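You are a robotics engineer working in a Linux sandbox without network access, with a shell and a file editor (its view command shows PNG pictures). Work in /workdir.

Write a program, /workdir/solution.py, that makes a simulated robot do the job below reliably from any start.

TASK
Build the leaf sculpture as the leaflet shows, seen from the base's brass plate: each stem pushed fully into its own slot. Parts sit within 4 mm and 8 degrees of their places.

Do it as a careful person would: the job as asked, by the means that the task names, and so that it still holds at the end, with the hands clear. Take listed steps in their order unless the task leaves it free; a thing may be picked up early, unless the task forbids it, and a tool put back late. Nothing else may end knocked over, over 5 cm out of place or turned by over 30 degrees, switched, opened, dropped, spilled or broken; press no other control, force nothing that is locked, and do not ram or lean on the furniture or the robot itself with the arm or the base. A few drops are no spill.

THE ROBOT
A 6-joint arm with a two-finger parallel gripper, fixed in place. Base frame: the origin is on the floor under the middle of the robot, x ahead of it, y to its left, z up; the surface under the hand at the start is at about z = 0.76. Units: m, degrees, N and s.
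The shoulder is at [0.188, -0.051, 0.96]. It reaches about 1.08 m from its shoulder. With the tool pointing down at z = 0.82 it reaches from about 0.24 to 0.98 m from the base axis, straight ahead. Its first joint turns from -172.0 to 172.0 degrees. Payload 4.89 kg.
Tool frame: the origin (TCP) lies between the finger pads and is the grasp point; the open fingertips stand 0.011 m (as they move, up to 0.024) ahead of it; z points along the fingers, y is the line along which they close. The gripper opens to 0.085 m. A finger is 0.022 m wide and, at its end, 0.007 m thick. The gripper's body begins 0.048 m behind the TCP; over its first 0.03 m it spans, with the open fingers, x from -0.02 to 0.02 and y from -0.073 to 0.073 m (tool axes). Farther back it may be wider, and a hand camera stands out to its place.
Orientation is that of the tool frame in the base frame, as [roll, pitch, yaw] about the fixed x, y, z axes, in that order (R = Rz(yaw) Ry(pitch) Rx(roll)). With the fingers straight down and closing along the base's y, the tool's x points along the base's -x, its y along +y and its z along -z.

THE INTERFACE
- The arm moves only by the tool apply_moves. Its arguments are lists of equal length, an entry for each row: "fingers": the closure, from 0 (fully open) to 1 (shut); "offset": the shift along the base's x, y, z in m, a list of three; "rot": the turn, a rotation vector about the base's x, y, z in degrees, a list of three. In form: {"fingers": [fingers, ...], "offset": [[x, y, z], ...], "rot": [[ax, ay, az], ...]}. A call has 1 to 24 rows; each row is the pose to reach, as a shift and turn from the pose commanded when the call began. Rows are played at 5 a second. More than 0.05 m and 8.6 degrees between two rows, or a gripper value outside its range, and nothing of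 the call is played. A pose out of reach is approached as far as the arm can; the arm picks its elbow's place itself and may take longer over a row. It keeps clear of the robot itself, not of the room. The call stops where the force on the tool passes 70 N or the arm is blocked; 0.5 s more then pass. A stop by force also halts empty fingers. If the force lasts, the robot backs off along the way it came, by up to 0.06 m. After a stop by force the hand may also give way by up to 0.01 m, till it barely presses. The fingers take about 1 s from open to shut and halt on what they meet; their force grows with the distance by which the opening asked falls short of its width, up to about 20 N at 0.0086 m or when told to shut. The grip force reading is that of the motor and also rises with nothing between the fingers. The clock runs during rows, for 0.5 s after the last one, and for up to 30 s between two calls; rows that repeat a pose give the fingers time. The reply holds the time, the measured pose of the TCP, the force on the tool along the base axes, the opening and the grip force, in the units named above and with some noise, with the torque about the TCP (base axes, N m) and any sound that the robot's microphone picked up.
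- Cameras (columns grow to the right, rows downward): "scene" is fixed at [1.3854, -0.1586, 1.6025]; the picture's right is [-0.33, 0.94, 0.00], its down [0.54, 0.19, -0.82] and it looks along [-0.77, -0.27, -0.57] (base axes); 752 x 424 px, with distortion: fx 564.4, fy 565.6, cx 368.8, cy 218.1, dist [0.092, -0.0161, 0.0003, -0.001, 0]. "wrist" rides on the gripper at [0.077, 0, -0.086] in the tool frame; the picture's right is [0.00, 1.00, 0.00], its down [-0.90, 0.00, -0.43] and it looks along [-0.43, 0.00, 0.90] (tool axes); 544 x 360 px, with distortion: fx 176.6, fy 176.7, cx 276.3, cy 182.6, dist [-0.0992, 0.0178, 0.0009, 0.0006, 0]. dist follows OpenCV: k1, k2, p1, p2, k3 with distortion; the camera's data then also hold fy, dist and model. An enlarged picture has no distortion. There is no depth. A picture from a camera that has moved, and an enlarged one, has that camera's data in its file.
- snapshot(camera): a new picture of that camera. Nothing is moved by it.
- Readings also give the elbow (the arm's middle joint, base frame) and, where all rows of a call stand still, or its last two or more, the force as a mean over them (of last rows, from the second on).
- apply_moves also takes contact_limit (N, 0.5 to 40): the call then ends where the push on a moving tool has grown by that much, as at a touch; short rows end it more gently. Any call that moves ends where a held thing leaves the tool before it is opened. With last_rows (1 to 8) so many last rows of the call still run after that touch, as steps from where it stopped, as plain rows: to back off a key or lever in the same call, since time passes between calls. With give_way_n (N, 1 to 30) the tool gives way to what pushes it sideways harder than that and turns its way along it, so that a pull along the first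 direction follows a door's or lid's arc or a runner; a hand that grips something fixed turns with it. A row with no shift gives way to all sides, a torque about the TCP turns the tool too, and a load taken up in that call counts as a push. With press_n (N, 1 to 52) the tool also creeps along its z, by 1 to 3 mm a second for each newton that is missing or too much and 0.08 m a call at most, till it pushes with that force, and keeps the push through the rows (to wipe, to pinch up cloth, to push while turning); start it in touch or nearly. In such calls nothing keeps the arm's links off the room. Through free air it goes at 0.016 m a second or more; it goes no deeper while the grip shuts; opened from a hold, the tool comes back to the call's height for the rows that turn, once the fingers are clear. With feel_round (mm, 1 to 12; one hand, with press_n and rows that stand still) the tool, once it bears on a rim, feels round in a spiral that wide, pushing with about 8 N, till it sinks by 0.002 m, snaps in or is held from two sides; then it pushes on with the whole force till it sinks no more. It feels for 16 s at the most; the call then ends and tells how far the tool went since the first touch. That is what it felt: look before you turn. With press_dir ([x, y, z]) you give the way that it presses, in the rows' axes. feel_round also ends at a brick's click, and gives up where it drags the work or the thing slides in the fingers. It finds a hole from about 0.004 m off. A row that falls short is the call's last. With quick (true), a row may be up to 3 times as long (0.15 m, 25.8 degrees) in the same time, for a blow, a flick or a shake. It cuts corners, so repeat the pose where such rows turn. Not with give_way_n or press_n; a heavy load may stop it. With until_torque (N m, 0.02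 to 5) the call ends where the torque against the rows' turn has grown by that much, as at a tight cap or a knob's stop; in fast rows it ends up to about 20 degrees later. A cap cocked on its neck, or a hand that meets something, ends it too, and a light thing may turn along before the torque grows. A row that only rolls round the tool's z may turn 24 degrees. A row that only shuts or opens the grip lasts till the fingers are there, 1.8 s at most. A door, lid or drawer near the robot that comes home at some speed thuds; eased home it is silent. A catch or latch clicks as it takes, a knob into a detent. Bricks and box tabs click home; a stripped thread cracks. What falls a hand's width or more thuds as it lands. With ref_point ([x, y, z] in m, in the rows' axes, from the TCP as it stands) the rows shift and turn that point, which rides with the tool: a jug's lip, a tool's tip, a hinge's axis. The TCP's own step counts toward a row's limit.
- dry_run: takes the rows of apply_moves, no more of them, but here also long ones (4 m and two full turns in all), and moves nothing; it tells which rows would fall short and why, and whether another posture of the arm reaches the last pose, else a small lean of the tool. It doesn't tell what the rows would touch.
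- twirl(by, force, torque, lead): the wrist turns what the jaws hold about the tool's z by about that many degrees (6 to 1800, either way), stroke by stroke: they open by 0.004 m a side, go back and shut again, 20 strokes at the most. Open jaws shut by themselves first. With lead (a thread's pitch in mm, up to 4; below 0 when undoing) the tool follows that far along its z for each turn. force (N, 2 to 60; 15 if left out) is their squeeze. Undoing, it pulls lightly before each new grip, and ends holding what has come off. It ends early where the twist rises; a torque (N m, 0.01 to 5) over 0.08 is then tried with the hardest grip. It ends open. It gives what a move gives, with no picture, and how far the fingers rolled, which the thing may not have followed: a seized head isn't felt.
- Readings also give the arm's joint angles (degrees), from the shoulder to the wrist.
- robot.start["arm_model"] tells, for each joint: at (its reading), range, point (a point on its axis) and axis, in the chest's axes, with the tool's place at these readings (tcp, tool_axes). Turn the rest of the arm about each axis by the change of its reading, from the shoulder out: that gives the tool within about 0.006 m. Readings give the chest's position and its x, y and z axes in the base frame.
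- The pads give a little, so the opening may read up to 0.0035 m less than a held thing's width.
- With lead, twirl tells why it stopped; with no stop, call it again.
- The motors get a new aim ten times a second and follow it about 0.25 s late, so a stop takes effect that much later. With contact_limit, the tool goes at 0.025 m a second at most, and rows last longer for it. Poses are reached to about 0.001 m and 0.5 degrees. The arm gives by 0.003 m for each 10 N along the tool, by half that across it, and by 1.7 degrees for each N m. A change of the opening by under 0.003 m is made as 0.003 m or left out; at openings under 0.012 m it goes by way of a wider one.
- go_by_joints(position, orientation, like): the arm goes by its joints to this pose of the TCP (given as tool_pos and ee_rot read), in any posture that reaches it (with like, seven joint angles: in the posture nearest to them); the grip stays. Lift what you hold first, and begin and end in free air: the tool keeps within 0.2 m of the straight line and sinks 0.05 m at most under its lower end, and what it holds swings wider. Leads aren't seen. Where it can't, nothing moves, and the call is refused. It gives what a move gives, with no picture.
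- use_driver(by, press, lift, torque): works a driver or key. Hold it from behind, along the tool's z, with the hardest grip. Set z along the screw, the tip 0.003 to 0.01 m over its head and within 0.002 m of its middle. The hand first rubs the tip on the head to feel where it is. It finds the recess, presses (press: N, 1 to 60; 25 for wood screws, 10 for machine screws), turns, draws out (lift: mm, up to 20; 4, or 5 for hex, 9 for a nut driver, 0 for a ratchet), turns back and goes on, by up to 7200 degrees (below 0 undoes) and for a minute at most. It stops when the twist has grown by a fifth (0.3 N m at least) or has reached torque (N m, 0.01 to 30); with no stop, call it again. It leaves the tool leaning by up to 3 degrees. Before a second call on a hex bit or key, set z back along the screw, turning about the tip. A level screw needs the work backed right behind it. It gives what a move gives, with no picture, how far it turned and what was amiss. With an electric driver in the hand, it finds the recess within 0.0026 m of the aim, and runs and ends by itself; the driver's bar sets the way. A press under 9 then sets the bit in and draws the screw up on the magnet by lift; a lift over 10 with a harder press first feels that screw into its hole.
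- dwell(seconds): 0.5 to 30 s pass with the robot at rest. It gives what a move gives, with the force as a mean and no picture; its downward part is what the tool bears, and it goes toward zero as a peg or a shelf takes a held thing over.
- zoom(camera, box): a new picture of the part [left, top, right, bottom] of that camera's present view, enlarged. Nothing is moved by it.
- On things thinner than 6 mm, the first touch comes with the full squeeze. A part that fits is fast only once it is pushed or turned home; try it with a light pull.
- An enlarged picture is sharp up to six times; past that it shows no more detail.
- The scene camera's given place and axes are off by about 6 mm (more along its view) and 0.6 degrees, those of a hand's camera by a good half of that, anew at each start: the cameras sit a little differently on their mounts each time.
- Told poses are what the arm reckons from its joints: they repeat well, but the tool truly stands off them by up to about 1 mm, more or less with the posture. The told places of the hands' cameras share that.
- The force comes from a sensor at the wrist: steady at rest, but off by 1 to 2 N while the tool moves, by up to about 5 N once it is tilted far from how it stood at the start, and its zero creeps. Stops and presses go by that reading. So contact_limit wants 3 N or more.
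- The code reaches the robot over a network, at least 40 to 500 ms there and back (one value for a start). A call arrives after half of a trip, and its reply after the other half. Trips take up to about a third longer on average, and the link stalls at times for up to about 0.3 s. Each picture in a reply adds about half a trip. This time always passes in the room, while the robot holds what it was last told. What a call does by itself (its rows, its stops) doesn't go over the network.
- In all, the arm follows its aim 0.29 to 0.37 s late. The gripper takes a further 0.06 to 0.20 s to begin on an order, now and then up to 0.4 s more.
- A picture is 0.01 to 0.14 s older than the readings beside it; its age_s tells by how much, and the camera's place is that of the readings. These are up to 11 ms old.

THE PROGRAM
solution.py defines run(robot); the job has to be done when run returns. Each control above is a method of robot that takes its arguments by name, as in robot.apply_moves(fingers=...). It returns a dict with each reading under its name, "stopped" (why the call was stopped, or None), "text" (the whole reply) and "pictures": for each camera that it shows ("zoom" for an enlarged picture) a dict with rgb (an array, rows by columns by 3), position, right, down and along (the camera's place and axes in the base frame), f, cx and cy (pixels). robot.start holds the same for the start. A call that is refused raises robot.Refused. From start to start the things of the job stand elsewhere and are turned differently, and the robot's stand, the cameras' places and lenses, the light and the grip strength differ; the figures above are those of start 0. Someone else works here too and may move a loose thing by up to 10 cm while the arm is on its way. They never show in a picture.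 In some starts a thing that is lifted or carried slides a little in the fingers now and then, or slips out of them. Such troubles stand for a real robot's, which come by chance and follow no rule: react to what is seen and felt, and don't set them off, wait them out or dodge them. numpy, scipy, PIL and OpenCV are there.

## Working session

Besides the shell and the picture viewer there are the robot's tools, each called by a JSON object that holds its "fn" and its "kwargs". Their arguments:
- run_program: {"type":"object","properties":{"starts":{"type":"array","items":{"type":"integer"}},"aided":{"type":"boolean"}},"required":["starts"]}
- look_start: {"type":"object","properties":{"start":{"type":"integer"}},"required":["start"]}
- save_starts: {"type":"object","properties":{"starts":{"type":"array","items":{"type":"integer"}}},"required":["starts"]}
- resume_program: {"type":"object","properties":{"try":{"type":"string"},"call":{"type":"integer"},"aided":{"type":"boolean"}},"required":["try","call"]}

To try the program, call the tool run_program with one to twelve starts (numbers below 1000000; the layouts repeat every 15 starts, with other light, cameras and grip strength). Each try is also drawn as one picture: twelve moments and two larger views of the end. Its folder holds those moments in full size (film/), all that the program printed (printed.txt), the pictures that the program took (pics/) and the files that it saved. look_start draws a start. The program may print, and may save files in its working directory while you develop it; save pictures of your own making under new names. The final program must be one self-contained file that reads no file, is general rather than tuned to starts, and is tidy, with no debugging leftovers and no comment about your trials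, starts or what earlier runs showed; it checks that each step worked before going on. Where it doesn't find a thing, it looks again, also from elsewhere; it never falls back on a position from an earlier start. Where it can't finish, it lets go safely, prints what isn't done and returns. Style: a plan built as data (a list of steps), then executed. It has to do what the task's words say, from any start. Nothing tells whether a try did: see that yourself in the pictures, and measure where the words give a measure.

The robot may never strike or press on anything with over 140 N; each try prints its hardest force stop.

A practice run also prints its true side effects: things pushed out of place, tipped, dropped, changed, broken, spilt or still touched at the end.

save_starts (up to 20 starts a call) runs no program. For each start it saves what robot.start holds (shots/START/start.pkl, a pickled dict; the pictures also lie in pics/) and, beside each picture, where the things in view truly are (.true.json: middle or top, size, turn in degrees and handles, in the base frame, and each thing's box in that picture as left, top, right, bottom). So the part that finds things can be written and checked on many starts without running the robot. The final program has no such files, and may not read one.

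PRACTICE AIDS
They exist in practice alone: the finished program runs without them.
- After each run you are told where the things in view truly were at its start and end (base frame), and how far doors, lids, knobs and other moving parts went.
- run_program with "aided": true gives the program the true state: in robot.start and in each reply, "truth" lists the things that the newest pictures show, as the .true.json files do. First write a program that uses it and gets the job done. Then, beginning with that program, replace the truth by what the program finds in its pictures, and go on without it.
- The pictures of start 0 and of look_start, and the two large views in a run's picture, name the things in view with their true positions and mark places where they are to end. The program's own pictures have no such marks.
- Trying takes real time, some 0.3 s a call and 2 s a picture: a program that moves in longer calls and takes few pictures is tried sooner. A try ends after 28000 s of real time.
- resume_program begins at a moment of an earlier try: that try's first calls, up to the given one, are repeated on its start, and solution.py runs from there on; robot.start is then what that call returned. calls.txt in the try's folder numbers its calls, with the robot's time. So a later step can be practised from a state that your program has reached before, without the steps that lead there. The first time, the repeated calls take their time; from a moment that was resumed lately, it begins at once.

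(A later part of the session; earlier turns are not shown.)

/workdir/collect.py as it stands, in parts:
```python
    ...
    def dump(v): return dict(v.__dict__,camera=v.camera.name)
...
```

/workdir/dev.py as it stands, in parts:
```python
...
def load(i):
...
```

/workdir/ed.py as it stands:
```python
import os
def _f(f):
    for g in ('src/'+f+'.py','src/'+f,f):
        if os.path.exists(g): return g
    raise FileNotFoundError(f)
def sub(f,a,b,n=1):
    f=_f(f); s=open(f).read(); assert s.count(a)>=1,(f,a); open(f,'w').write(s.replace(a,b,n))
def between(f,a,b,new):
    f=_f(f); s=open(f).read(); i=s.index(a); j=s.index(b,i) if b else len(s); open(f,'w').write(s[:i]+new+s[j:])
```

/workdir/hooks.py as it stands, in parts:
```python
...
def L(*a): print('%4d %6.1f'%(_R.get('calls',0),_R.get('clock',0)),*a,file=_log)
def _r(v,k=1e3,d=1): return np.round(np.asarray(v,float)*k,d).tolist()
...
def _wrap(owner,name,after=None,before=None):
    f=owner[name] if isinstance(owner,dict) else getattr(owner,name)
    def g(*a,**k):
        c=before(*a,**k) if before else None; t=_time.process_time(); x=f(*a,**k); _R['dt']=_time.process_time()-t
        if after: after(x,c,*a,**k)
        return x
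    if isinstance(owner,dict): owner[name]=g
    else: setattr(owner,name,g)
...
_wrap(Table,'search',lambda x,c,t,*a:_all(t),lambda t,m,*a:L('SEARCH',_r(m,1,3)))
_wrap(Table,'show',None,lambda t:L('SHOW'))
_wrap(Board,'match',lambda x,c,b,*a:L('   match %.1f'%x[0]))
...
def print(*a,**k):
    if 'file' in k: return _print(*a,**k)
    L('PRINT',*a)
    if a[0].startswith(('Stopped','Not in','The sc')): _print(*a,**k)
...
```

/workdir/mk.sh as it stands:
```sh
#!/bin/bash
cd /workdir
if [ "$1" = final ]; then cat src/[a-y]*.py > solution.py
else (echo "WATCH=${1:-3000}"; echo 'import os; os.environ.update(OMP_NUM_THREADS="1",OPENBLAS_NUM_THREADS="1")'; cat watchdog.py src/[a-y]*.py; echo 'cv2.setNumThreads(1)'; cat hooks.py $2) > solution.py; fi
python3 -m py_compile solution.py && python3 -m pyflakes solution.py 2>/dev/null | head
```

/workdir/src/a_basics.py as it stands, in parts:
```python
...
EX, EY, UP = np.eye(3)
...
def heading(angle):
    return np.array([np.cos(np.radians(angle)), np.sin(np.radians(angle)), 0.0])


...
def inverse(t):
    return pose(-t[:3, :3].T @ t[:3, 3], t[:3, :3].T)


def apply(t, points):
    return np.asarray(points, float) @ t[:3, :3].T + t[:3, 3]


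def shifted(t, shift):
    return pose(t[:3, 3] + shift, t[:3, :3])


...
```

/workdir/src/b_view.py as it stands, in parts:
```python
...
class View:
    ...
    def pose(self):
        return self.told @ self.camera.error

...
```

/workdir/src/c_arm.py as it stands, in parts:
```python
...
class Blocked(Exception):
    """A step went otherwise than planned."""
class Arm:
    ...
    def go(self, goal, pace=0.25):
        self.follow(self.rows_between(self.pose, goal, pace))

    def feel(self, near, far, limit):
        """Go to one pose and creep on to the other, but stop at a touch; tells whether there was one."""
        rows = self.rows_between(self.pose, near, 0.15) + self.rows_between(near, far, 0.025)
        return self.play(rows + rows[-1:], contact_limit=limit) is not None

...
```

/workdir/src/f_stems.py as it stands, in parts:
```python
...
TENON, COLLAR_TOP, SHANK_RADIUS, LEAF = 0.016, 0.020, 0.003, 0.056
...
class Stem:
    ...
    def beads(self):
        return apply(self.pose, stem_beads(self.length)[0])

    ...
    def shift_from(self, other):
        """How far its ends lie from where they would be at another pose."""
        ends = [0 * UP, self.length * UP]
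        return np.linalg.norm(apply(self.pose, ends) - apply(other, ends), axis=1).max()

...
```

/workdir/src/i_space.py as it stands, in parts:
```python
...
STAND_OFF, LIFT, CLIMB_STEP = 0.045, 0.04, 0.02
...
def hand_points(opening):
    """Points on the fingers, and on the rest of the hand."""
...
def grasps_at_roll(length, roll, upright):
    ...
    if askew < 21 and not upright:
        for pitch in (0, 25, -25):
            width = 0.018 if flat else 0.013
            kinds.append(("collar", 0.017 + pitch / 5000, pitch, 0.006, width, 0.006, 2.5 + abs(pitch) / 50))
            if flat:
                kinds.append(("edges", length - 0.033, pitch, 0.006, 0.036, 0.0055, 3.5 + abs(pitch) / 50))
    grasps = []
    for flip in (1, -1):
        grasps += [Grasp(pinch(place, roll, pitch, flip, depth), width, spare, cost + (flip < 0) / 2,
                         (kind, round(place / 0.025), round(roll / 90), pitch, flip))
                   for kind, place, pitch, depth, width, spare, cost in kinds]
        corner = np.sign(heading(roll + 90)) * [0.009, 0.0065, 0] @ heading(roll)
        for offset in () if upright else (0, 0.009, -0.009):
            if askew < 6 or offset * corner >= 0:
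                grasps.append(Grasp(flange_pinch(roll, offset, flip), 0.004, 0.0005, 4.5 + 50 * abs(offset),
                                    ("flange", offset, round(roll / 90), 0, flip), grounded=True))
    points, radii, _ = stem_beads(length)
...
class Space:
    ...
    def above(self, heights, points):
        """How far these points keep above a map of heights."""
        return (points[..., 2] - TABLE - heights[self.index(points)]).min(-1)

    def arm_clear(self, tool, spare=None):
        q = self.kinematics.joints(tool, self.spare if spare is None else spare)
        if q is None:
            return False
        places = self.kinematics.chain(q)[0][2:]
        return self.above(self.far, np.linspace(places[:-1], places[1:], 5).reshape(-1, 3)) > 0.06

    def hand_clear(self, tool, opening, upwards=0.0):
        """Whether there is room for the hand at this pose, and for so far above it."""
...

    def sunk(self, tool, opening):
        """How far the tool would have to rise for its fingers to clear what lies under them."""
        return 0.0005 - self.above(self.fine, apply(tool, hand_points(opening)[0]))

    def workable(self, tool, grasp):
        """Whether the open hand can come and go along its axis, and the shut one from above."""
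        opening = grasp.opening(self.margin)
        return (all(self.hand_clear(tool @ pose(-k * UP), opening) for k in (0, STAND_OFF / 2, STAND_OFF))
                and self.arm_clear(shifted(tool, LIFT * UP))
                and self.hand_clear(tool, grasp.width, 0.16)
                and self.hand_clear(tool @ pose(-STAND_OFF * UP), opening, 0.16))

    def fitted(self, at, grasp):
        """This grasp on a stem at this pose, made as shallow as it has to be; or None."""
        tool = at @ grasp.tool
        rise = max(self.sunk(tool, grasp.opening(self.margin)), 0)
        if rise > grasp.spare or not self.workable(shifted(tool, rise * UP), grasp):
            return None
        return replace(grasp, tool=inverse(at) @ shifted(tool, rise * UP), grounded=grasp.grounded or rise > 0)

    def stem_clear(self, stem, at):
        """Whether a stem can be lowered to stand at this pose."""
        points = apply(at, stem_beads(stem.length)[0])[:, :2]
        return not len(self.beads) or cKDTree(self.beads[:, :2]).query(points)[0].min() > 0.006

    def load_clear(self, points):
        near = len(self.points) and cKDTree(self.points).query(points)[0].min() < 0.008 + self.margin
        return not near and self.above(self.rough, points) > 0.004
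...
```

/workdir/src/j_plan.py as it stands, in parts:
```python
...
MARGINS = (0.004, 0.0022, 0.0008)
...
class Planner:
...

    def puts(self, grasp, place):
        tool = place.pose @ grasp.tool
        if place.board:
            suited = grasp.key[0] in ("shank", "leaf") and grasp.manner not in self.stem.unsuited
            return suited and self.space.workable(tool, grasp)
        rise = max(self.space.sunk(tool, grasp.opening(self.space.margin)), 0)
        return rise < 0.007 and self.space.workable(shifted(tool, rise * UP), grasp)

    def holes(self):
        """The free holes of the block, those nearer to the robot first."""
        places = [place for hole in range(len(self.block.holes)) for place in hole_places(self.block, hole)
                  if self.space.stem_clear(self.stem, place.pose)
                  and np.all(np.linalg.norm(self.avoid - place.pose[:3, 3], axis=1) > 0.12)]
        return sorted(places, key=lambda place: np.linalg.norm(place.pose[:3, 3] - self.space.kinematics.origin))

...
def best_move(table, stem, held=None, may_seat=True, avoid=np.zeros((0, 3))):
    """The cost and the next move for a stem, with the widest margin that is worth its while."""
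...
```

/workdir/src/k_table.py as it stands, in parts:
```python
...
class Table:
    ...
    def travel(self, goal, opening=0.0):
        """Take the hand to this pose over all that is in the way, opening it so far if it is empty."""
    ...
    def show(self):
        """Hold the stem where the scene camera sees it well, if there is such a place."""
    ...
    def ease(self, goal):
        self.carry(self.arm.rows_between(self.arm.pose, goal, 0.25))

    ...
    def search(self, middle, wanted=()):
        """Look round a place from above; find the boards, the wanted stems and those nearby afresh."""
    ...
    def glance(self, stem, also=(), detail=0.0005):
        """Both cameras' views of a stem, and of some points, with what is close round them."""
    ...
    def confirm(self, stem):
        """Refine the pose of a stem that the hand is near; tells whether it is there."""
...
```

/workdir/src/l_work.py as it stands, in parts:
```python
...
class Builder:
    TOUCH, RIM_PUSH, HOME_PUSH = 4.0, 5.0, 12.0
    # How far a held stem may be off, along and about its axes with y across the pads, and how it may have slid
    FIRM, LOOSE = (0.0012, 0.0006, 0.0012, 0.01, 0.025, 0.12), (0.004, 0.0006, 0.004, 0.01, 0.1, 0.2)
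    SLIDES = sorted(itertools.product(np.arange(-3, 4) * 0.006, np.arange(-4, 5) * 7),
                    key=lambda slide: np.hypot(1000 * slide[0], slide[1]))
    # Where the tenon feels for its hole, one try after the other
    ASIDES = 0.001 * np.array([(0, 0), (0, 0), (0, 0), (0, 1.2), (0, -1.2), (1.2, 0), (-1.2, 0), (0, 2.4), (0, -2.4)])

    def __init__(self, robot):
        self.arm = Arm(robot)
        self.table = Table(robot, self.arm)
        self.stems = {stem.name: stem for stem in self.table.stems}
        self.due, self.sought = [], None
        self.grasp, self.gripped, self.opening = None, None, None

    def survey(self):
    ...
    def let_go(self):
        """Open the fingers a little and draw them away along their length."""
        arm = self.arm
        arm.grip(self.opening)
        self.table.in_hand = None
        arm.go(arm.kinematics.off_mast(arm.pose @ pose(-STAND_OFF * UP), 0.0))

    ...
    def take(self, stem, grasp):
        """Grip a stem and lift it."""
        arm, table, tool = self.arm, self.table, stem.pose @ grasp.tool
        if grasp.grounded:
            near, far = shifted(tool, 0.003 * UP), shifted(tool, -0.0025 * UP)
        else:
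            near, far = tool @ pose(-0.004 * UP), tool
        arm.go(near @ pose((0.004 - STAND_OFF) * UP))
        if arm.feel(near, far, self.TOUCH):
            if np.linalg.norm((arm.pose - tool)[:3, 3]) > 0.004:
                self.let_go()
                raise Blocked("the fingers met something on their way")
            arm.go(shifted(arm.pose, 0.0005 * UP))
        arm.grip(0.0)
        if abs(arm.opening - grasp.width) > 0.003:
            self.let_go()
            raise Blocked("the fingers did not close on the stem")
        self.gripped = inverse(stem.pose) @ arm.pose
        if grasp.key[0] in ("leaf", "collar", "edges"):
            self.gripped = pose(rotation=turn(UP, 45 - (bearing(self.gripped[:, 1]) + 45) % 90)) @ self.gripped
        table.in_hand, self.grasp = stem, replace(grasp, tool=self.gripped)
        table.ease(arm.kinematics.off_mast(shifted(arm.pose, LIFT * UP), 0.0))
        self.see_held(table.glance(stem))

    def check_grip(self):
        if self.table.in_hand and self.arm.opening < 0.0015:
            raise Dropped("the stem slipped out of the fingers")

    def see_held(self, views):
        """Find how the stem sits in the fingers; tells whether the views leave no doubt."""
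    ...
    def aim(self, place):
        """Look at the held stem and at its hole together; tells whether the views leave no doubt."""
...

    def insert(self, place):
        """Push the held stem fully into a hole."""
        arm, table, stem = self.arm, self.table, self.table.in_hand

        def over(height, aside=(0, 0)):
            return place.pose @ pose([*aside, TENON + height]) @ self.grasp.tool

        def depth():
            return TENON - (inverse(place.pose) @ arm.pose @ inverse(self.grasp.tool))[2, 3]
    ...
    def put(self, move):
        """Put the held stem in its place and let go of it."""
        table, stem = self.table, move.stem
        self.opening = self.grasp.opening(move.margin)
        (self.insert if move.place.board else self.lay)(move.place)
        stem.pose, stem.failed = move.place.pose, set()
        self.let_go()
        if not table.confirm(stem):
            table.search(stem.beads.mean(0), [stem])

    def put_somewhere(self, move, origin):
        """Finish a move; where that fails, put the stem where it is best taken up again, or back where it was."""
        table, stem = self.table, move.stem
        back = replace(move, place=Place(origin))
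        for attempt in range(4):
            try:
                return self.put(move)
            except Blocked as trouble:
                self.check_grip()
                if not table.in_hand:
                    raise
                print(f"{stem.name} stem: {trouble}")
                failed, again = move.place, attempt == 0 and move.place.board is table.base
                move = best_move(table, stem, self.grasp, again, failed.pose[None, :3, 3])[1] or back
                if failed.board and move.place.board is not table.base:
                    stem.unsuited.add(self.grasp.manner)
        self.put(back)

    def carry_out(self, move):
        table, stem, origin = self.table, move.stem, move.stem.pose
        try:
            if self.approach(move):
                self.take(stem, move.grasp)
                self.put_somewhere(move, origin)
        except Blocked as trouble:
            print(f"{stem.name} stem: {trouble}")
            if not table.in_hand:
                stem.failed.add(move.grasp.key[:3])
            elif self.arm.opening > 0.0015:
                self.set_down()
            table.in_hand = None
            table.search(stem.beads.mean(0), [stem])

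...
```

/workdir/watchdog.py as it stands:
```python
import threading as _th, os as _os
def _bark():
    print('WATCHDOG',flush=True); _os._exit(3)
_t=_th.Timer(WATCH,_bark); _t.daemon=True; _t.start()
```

```bash
cd /workdir && export OMP_NUM_THREADS=1 OPENBLAS_NUM_THREADS=1 && cat > stat.py <<'E'
import sys,re,glob,collections
S=collections.defaultdict(list)
for f in [g for a in sys.argv[1:] for g in glob.glob(f'runs/{a}*/log.txt')]:
    key=None
    for l in open(f):
        m=re.search(r"MOVE .*\('(\w+)', .*, (-?\d+), (-?1)\).*-> (\w+)",l)
        if m:
            key=(m[1],int(m[3]),m[4]!='lay'); S[key].append(-1); held=False
        elif 'grip 0.0 ->' in l: held=True; S[key][-1]=0
        elif 'grip' in l: held=False
        elif key and key[2] and held and 'feel True' in l:
            z=float(re.search(r'far \[.*?, .*?, (.*?)\]',l)[1])
            if z<4.6: S[key][-1]+=1
for k,v in sorted(S.items()): print(k,len(v),dict(collections.Counter(v)))
E
mv stat.py stat_ins.py; python3 stat_ins.py 023 021
cat > e2.py <<'E'
from ed import *
between('i_space','    def sunk(self, tool, opening):','    def stem_clear(self, stem, at):','''    def workable(self, tool, grasp):
        """Whether the open hand can come and go along its axis, and the shut one from above."""
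        opening = grasp.opening(self.margin)
        return (all(self.hand_clear(tool @ pose(-k * UP), opening) for k in (0, STAND_OFF / 2, STAND_OFF))
                and self.arm_clear(shifted(tool, LIFT * UP))
                and self.hand_clear(tool, grasp.width, 0.16)
                and self.hand_clear(tool @ pose(-STAND_OFF * UP), opening, 0.16))

    def eased(self, at, grasp, most):
        """The tool's pose for a stem at this pose, raised by up to so much to clear the fingers; or None."""
        tool = at @ grasp.tool
        rise = max(0.0005 - self.above(self.fine, apply(tool, hand_points(grasp.opening(self.margin))[0])), 0)
        tool = shifted(tool, rise * UP)
        return tool if rise <= most and self.workable(tool, grasp) else None

    def fitted(self, at, grasp):
        """This grasp on a stem at this pose, made as shallow as it has to be; or None."""
        tool = self.eased(at, grasp, grasp.spare)
        if tool is None:
            return None
        return replace(grasp, tool=inverse(at) @ tool, grounded=grasp.grounded or tool[2, 3] > (at @ grasp.tool)[2, 3])

''')
between('j_plan','    def puts(self, grasp, place):','    def holes(self):','''    def puts(self, grasp, place):
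        if place.board and (grasp.key[0] not in ("shank", "leaf") or grasp.manner in self.stem.unsuited):
            return False
        return self.space.eased(place.pose, grasp, 0.0005 if place.board else 0.007) is not None

''')
sub('l_work','''np.array([(0, 0), (0, 0), (0, 0), (0, 1.2), (0, -1.2), (1.2, 0), (-1.2, 0), (0, 2.4), (0, -2.4)])''',
'''np.vstack([np.zeros((3, 2)), [far * heading(angle)[:2] for far, first in ((1.3, 0), (1.8, 45), (2.7, 0))
                                                   for angle in range(first, 360, 90)]])''')
between('l_work','    def insert(self, place):','    def carry_out(self, move):','''    def room_at(self, place, most):
        """The tool's pose to let go of the held stem there, up to so far short; chooses the opening for that."""
        for margin in (MARGINS[1], 0.0):
            tool = self.table.space(margin).eased(place.pose, self.grasp, most)
            if tool is not None:
                self.opening = self.grasp.opening(margin)
                return tool
        raise Blocked("held so, it leaves no room for the hand")

    def insert(self, place):
        """Push the held stem fully into a hole."""
        arm, table, stem = self.arm, self.table, self.table.in_hand

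        def over(height, aside=(0, 0)):
            return place.pose @ pose([*aside, TENON + height]) @ self.grasp.tool

        def depth():
            return TENON - (inverse(place.pose) @ arm.pose @ inverse(self.grasp.tool))[2, 3]

        sure, shown = True, -np.inf
        for attempt, aside in enumerate(self.ASIDES):
            if attempt == 2 and shown < 0 or not sure and attempt > shown + 3:
                table.show()
                if self.see_held(table.glance(stem)):
                    self.gripped = self.grasp.tool
                shown = attempt
            if attempt in (0, shown):
                self.room_at(place, 0.002)
                table.travel(over(0.025))
                sure = self.aim(place)
                if not sure and shown < 0:
                    continue
            self.room_at(place, 0.002)
            table.ease(over(0.006))
            sure = self.aim(place)
            self.room_at(place, 0.002)
            table.ease(over(0.004, aside))
            touched = arm.feel(over(0.003, aside), over(-0.003, aside), self.RIM_PUSH)
            self.check_grip()
            if not touched or depth() > 0.001:
                arm.feel(over(0.003 - TENON, aside), over(-0.006 - TENON, aside), self.HOME_PUSH)
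                sure = self.aim(place)
                if stem.shift_from(place.pose) < 0.008 and depth() > TENON - 0.0025:
                    return
            stem.pose = arm.pose @ inverse(self.grasp.tool)
            table.ease(shifted(arm.pose, (max(depth(), 0) + 0.008) * UP))
        raise Blocked("it would not go into its hole")

    def lower(self, tool):
        """Lower the held stem till it rests, at the most to just under this pose of the tool."""
        arm, table, space = self.arm, self.table, self.table.space(0.0)
        early = max(0.002 - space.above(space.fine, apply(tool, table.load())), 0)
        table.travel(shifted(tool, (early + 0.025) * UP))
        arm.feel(shifted(tool, (early + 0.004) * UP), shifted(tool, -0.002 * UP), self.TOUCH)
        self.check_grip()
        arm.go(shifted(arm.pose, 0.0007 * UP))

    def leave(self, at):
        """Let go of the held stem, and see that it stays at this pose."""
        table, stem = self.table, self.table.in_hand
        stem.pose, stem.failed = at, set()
        self.let_go()
        if not table.confirm(stem):
            table.search(stem.beads.mean(0), [stem])

    def put(self, move):
        """Put the held stem in its place; failing that, where it is best taken up again, or back where it was."""
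        table, stem, place = self.table, move.stem, move.place
        origin, tool, opening = self.taken
        for attempt in range(4):
            try:
                if place.board:
                    self.insert(place)
                else:
                    self.lower(self.room_at(place, 0.012))
                return self.leave(place.pose)
            except Blocked as trouble:
                self.check_grip()
                if not table.in_hand:
                    raise
                print(f"{stem.name} stem: {trouble}")
            again = attempt == 0 and place.board is table.base
            move = best_move(table, stem, self.grasp, again, place.pose[None, :3, 3])[1]
            if place.board and not (move and move.place.board is table.base):
                stem.unsuited.add(self.grasp.manner)
            if not move:
                break
            place = move.place
        self.opening = opening
        self.lower(tool)
        self.leave(origin)

''')
sub('l_work','''        table, stem, origin = self.table, move.stem, move.stem.pose
''','''        table, stem = self.table, move.stem
''')
sub('l_work','self.put_somewhere(move, origin)','self.put(move)')
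sub('l_work','''        self.gripped = inverse(stem.pose) @ arm.pose
''','''        self.gripped, self.taken = inverse(stem.pose) @ arm.pose, (stem.pose, arm.pose, self.opening)
''')
sub('l_work','''        self.grasp, self.gripped, self.opening = None, None, None
''','''        self.grasp, self.gripped, self.opening, self.taken = None, None, None, None
''')
sub('hooks.py',"_wrap(Table,'show'",'''def _dv(v): return dict(v.__dict__,shades=None,screens=None,rgb=cv2.imencode('.jpg',v.rgb,[1,98])[1],clear=cv2.imencode('.png',v.clear)[1],framed=cv2.imencode('.png',v.framed)[1],camera=(v.camera.name,v.camera.error,v.camera.table_colour))
def _fs(x,c,stems,views,area,known=()):
    if any(s.pose is None for s in stems): _pickle.dump(dict(views=[_dv(v) for v in views],area=area,stems=[(s.name,p,s.pose) for s,p in zip(stems,c)],known=[(s.name,s.pose) for s in known],boards=[b.pose for b in stems[0].boards],truth=_T),open('m%04d.pkl'%_R['calls'],'wb'))
_wrap(globals(),'find_stems',_fs,lambda stems,*a:[s.pose for s in stems])
_wrap(Builder,'lower',None,lambda b,t:L('   lower',_r(t[:3,3],1,3)))
_wrap(Table,'show\'''')
E
python3 e2.py; ./mk.sh 3500; grep -n "sunk" src/*.py
```

```text
('collar', 1, False) 4 {0: 4}
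('flange', -1, False) 1 {0: 1}
('flange', 1, False) 7 {0: 6, -1: 1}
('leaf', -1, True) 2 {1: 1, 0: 1}
('leaf', 1, True) 13 {0: 12, 4: 1}
('shank', -1, False) 2 {0: 2}
('shank', -1, True) 29 {0: 5, 12: 1, -1: 23}
('shank', 1, False) 58 {0: 33, -1: 25}
('shank', 1, True) 61 {0: 51, 1: 8, 2: 2}
```

```bash
cd /workdir && python3 - <<'E'
from ed import *
sub('i_space','cost + (flip < 0) / 2,','cost + 0.9 * (flip < 0),')
E
./mk.sh 3500
```

```text
(no output)
```

{"fn": "run_program", "kwargs": {"starts": [62,65,67,70], "aided": true}}

```text
start 62: the program ran to its end; ended at 1138 s after 717 calls; force stops 0; side effects: none; picture: runs/025_start62/film.png
truly, at the start (base frame, m): sculpture base middle [0.125, -0.552, 0.776], turned -165.0 degrees; short gold leaf stem middle [0.708, -0.577, 0.767], turned 45.0 degrees; short green leaf stem middle [0.699, -0.435, 0.765], turned -127.0 degrees; short black leaf stem middle [0.649, -0.59, 0.768], turned 96.0 degrees; medium gold leaf stem middle [0.735, -0.486, 0.765], turned -86.0 degrees; medium green leaf stem middle [0.469, -0.367, 0.765], turned -96.0 degrees; medium black leaf stem middle [0.664, -0.419, 0.773], turned -13.0 degrees; tall gold leaf stem middle [0.635, -0.601, 0.765], turned 106.0 degrees; tall green leaf stem middle [0.6, -0.547, 0.863], turned 180.0 degrees; tall black leaf stem middle [0.35, -0.473, 0.783], turned 137.0 degrees; sculpture leaflet middle [0.229, -0.758, 0.893], turned 177.0 degrees; leaf packing block middle [0.535, -0.482, 0.772], turned 180.0 degrees
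truly, at the end (base frame, m): sculpture base middle [0.125, -0.552, 0.776], turned -165.0 degrees; short gold leaf stem middle [0.276, -0.498, 0.826], turned 13.0 degrees; short green leaf stem middle [0.013, -0.596, 0.826], turned -166.0 degrees; short black leaf stem middle [0.122, -0.541, 0.826], turned 13.0 degrees; medium gold leaf stem middle [0.045, -0.562, 0.848], turned -165.0 degrees; medium green leaf stem middle [0.199, -0.519, 0.848], turned 14.0 degrees; medium black leaf stem middle [-0.032, -0.583, 0.848], turned 14.0 degrees; tall gold leaf stem middle [0.167, -0.553, 0.871], turned 14.0 degrees; tall green leaf stem middle [0.09, -0.574, 0.871], turned -165.0 degrees; tall black leaf stem middle [0.244, -0.532, 0.871], turned -166.0 degrees; sculpture leaflet middle [0.229, -0.758, 0.893], turned 177.0 degrees; teaspoon middle [-0.19, -0.69, 0.767], turned 80.0 degrees; milk jug middle [-0.18, -0.89, 0.81], turned -180.0 degrees; mug middle [-0.31, -0.7, 0.807], turned 150.0 degrees
truly, parts that move: remote power key slides from 0 (shut) to 2 (open) mm: -0 at the start, -0 to -0 on the way, -0 at the end; remote louder key slides from 0 (shut) to 2 (open) mm: -0 at the start, -0 to -0 on the way, -0 at the end; remote channel key slides from 0 (shut) to 2 (open) mm: -0 at the start, -0 to -0 on the way, -0 at the end; remote quieter key slides from 0 (shut) to 2 (open) mm: -0 at the start, -0 to -0 on the way, -0 at the end; remote mute key slides from 0 (shut) to 2 (open) mm: -0 at the start, -0 to -0 on the way, -0 at the end; spray trigger turns from 0 (shut) to 20 (open) degrees: -0 at the start, -0 to -0 on the way, -0 at the end; left table drawer slides from 0 (shut) to 330 (open) mm: 0 at the start, 0 to 0 on the way, 0 at the end; right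 table drawer slides from 0 (shut) to 330 (open) mm: 0 at the start, 0 to 0 on the way, 0 at the end
The sculpture is built.

start 65: the program ran to its end; ended at 508 s after 544 calls; force stops 0; side effects: none; picture: runs/025_start65/film.png
truly, at the start (base frame, m): sculpture base middle [0.165, -0.538, 0.776], turned -19.0 degrees; short gold leaf stem middle [0.578, -0.433, 0.794], turned 151.0 degrees; short green leaf stem middle [0.67, -0.693, 0.765], turned -7.0 degrees; short black leaf stem middle [0.719, -0.685, 0.765], turned 33.0 degrees; medium gold leaf stem middle [0.686, -0.407, 0.765], turned -91.0 degrees; medium green leaf stem middle [0.594, -0.652, 0.778], turned -122.0 degrees; medium black leaf stem middle [0.65, -0.532, 0.84], turned -180.0 degrees; tall gold leaf stem middle [0.789, -0.559, 0.765], turned 50.0 degrees; tall green leaf stem middle [0.541, -0.534, 0.787], turned 86.0 degrees; tall black leaf stem middle [0.585, -0.597, 0.863], turned -180.0 degrees
truly, at the end (base frame, m): sculpture base middle [0.165, -0.538, 0.776], turned -19.0 degrees; short gold leaf stem middle [0.01, -0.497, 0.826], turned -20.0 degrees; short green leaf stem middle [0.283, -0.566, 0.826], turned -19.0 degrees; short black leaf stem middle [0.719, -0.685, 0.765], turned 33.0 degrees; medium gold leaf stem middle [0.686, -0.407, 0.765], turned -91.0 degrees; medium green leaf stem middle [0.594, -0.652, 0.778], turned -122.0 degrees; medium black leaf stem middle [0.65, -0.532, 0.84], turned -180.0 degrees; tall gold leaf stem middle [0.789, -0.559, 0.765], turned 50.0 degrees; tall green leaf stem middle [0.541, -0.534, 0.787], turned 86.0 degrees; tall black leaf stem middle [0.585, -0.597, 0.863], turned -180.0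 degrees; sculpture leaflet middle [0.234, -0.813, 0.893], turned 178.0 degrees; teaspoon middle [-0.14, -0.74, 0.767], turned 80.0 degrees; mug middle [-0.26, -0.75, 0.807], turned 150.0 degrees
truly, parts that move: remote power key slides from 0 (shut) to 2 (open) mm: -0 at the start, -0 to -0 on the way, -0 at the end; remote louder key slides from 0 (shut) to 2 (open) mm: -0 at the start, -0 to -0 on the way, -0 at the end; remote channel key slides from 0 (shut) to 2 (open) mm: -0 at the start, -0 to -0 on the way, -0 at the end; remote quieter key slides from 0 (shut) to 2 (open) mm: -0 at the start, -0 to -0 on the way, -0 at the end; remote mute key slides from 0 (shut) to 2 (open) mm: -0 at the start, -0 to -0 on the way, -0 at the end; spray trigger turns from 0 (shut) to 20 (open) degrees: -0 at the start, -0 to -0 on the way, -0 at the end; left table drawer slides from 0 (shut) to 330 (open) mm: 0 at the start, 0 to 0 on the way, 0 at the end; right table drawer slides from 0 (shut) to 330 (open) mm: 0 at the start, 0 to 0 on the way, 0 at the end
Stopped: no way was found to seat the rest
Not in their slots: the tall black, medium green, tall gold, short black, tall green, medium gold, medium black stems.

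start 67: the program ran to its end; ended at 773 s after 622 calls; force stops 0; side effects: none; picture: runs/025_start67/film.png
truly, at the start (base frame, m): sculpture base middle [0.188, -0.515, 0.776], turned -20.0 degrees; short gold leaf stem middle [0.521, -0.409, 0.765], turned -33.0 degrees; short green leaf stem middle [0.622, -0.405, 0.765], turned -80.0 degrees; short black leaf stem middle [0.541, -0.706, 0.765], turned 12.0 degrees; medium gold leaf stem middle [0.447, -0.538, 0.765], turned 87.0 degrees; medium green leaf stem middle [0.754, -0.581, 0.765], turned 174.0 degrees; medium black leaf stem middle [0.7, -0.521, 0.84], turned -179.0 degrees; tall gold leaf stem middle [0.675, -0.739, 0.765], turned 178.0 degrees; tall green leaf stem middle [0.808, -0.565, 0.765], turned 43.0 degrees; tall black leaf stem middle [0.52, -0.623, 0.765], turned -141.0 degrees
truly, at the end (base frame, m): sculpture base middle [0.188, -0.515, 0.776], turned -20.0 degrees; short gold leaf stem middle [0.034, -0.472, 0.826], turned 159.0 degrees; short green leaf stem middle [0.306, -0.545, 0.826], turned 160.0 degrees; short black leaf stem middle [0.184, -0.527, 0.826], turned -22.0 degrees; medium gold leaf stem middle [0.26, -0.554, 0.848], turned -22.0 degrees; medium green leaf stem middle [0.754, -0.581, 0.765], turned 174.0 degrees; medium black leaf stem middle [0.335, -0.581, 0.848], turned -22.0 degrees; tall gold leaf stem middle [0.675, -0.739, 0.765], turned 178.0 degrees; tall green leaf stem middle [0.379, -0.458, 0.765], turned 90.0 degrees; tall black leaf stem middle [0.52, -0.623, 0.765], turned -141.0 degrees; sculpture leaflet middle [0.264, -0.808, 0.893], turned -179.0 degrees; teaspoon middle [-0.09, -0.74, 0.767], turned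 80.0 degrees; mug middle [-0.21, -0.75, 0.807], turned 150.0 degrees; right table drawer middle [-0.05, -0.56, 0.65], slid to 0.0 (shut 0.0, open 0.33)
truly, parts that move: remote power key slides from 0 (shut) to 2 (open) mm: -0 at the start, -0 to -0 on the way, -0 at the end; remote louder key slides from 0 (shut) to 2 (open) mm: -0 at the start, -0 to -0 on the way, -0 at the end; remote channel key slides from 0 (shut) to 2 (open) mm: -0 at the start, -0 to -0 on the way, -0 at the end; remote mute key slides from 0 (shut) to 2 (open) mm: -0 at the start, -0 to -0 on the way, -0 at the end; remote quieter key slides from 0 (shut) to 2 (open) mm: -0 at the start, -0 to -0 on the way, -0 at the end; spray trigger turns from 0 (shut) to 20 (open) degrees: -0 at the start, -0 to -0 on the way, -0 at the end; left table drawer slides from 0 (shut) to 330 (open) mm: 0 at the start, 0 to 0 on the way, 0 at the end; right table drawer slides from 0 (shut) to 330 (open) mm: 0 at the start, 0 to 0 on the way, 0 at the end
Stopped: no way was found to seat the rest
Not in their slots: the tall black, medium green, tall gold, tall green stems.

start 70: the program ran to its end; ended at 932 s after 596 calls; force stops 0; side effects: none; picture: runs/025_start70/film.png
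truly, at the start (base frame, m): sculpture base middle [0.196, -0.437, 0.776], turned -27.0 degrees; short gold leaf stem middle [0.725, -0.546, 0.765], turned -50.0 degrees; short green leaf stem middle [0.782, -0.53, 0.765], turned -25.0 degrees; short black leaf stem middle [0.584, -0.588, 0.765], turned 25.0 degrees; medium gold leaf stem middle [0.515, -0.311, 0.765], turned 133.0 degrees; medium green leaf stem middle [0.57, -0.432, 0.84], turned -180.0 degrees; medium black leaf stem middle [0.747, -0.549, 0.77], turned -39.0 degrees; tall gold leaf stem middle [0.664, -0.345, 0.787], turned -119.0 degrees; tall green leaf stem middle [0.7, -0.497, 0.863], turned -180.0 degrees; tall black leaf stem middle [0.846, -0.411, 0.774], turned 177.0 degrees; sculpture leaflet middle [0.326, -0.683, 0.893], turned -179.0 degrees
truly, at the end (base frame, m): sculpture base middle [0.196, -0.437, 0.776], turned -27.0 degrees; short gold leaf stem middle [0.723, -0.543, 0.765], turned -57.0 degrees; short green leaf stem middle [0.308, -0.481, 0.826], turned -27.0 degrees; short black leaf stem middle [0.19, -0.447, 0.826], turned -27.0 degrees; medium gold leaf stem middle [0.515, -0.311, 0.765], turned 133.0 degrees; medium green leaf stem middle [0.57, -0.432, 0.84], turned -180.0 degrees; medium black leaf stem middle [0.415, -0.412, 0.765], turned -90.0 degrees; tall gold leaf stem middle [0.664, -0.345, 0.787], turned -119.0 degrees; tall green leaf stem middle [0.055, -0.572, 0.765], turned 150.0 degrees; tall black leaf stem middle [0.846, -0.411, 0.774], turned 177.0 degrees; teaspoon middle [-0.09, -0.64, 0.767], turned 80.0 degrees; sculpture leaflet middle [0.326, -0.683, 0.893], turned -179.0 degrees; mug middle [-0.21, -0.65, 0.807], turned 150.0 degrees
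truly, parts that move: remote power key slides from 0 (shut) to 2 (open) mm: -0 at the start, -0 to -0 on the way, -0 at the end; remote louder key slides from 0 (shut) to 2 (open) mm: -0 at the start, -0 to -0 on the way, -0 at the end; remote channel key slides from 0 (shut) to 2 (open) mm: -0 at the start, -0 to -0 on the way, -0 at the end; remote quieter key slides from 0 (shut) to 2 (open) mm: -0 at the start, -0 to -0 on the way, -0 at the end; remote mute key slides from 0 (shut) to 2 (open) mm: -0 at the start, -0 to -0 on the way, -0 at the end; spray trigger turns from 0 (shut) to 20 (open) degrees: -0 at the start, -0 to -0 on the way, -0 at the end; right table drawer slides from 0 (shut) to 330 (open) mm: 0 at the start, 0 to 0 on the way, 0 at the end; left table drawer slides from 0 (shut) to 330 (open) mm: 0 at the start, 0 to 0 on the way, 0 at the end
Stopped: no way was found to seat the rest
Not in their slots: the short gold, tall black, medium green, tall gold, tall green, medium gold, medium black stems.
```

```bash
cd /workdir; ls; wc -l src/*.py
```

```text
__pycache__
best_final_1.py
body.py
collect.py
dev.py
e1.py
e2.py
ed.py
ev.sh
ev2.sh
hooks.py
lg.sh
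lib0.py
mj.py
mk.sh
mm.py
mock.py
mont.py
pics
probe.py
runs
shots
solution.py
src
src_bak_1005
start0
stat_ins.py
t_cal.py
t_cal2.py
t_col.py
t_col2.py
t_find.py
t_fit.py
t_leaf.py
t_leaf2.py
t_map.py
t_map2.py
t_mast.py
t_pat.py
t_plan.py
t_plan2.py
t_q.py
t_ref.py
t_route.py
t_show.py
t_show2.py
t_st.py
t_st2.py
t_stuck.py
t_x.py
v
watchdog.py
x_round.py
    78 src/a_basics.py
    66 src/b_hand.py
   149 src/b_view.py
   219 src/c_arm.py
    77 src/d_fit.py
   206 src/e_boards.py
   309 src/f_stems.py
    87 src/g_map.py
    31 src/h_eyes.py
   252 src/i_space.py
   174 src/j_plan.py
   230 src/k_table.py
   260 src/l_work.py
    29 src/m_run.py
  2167 total
```

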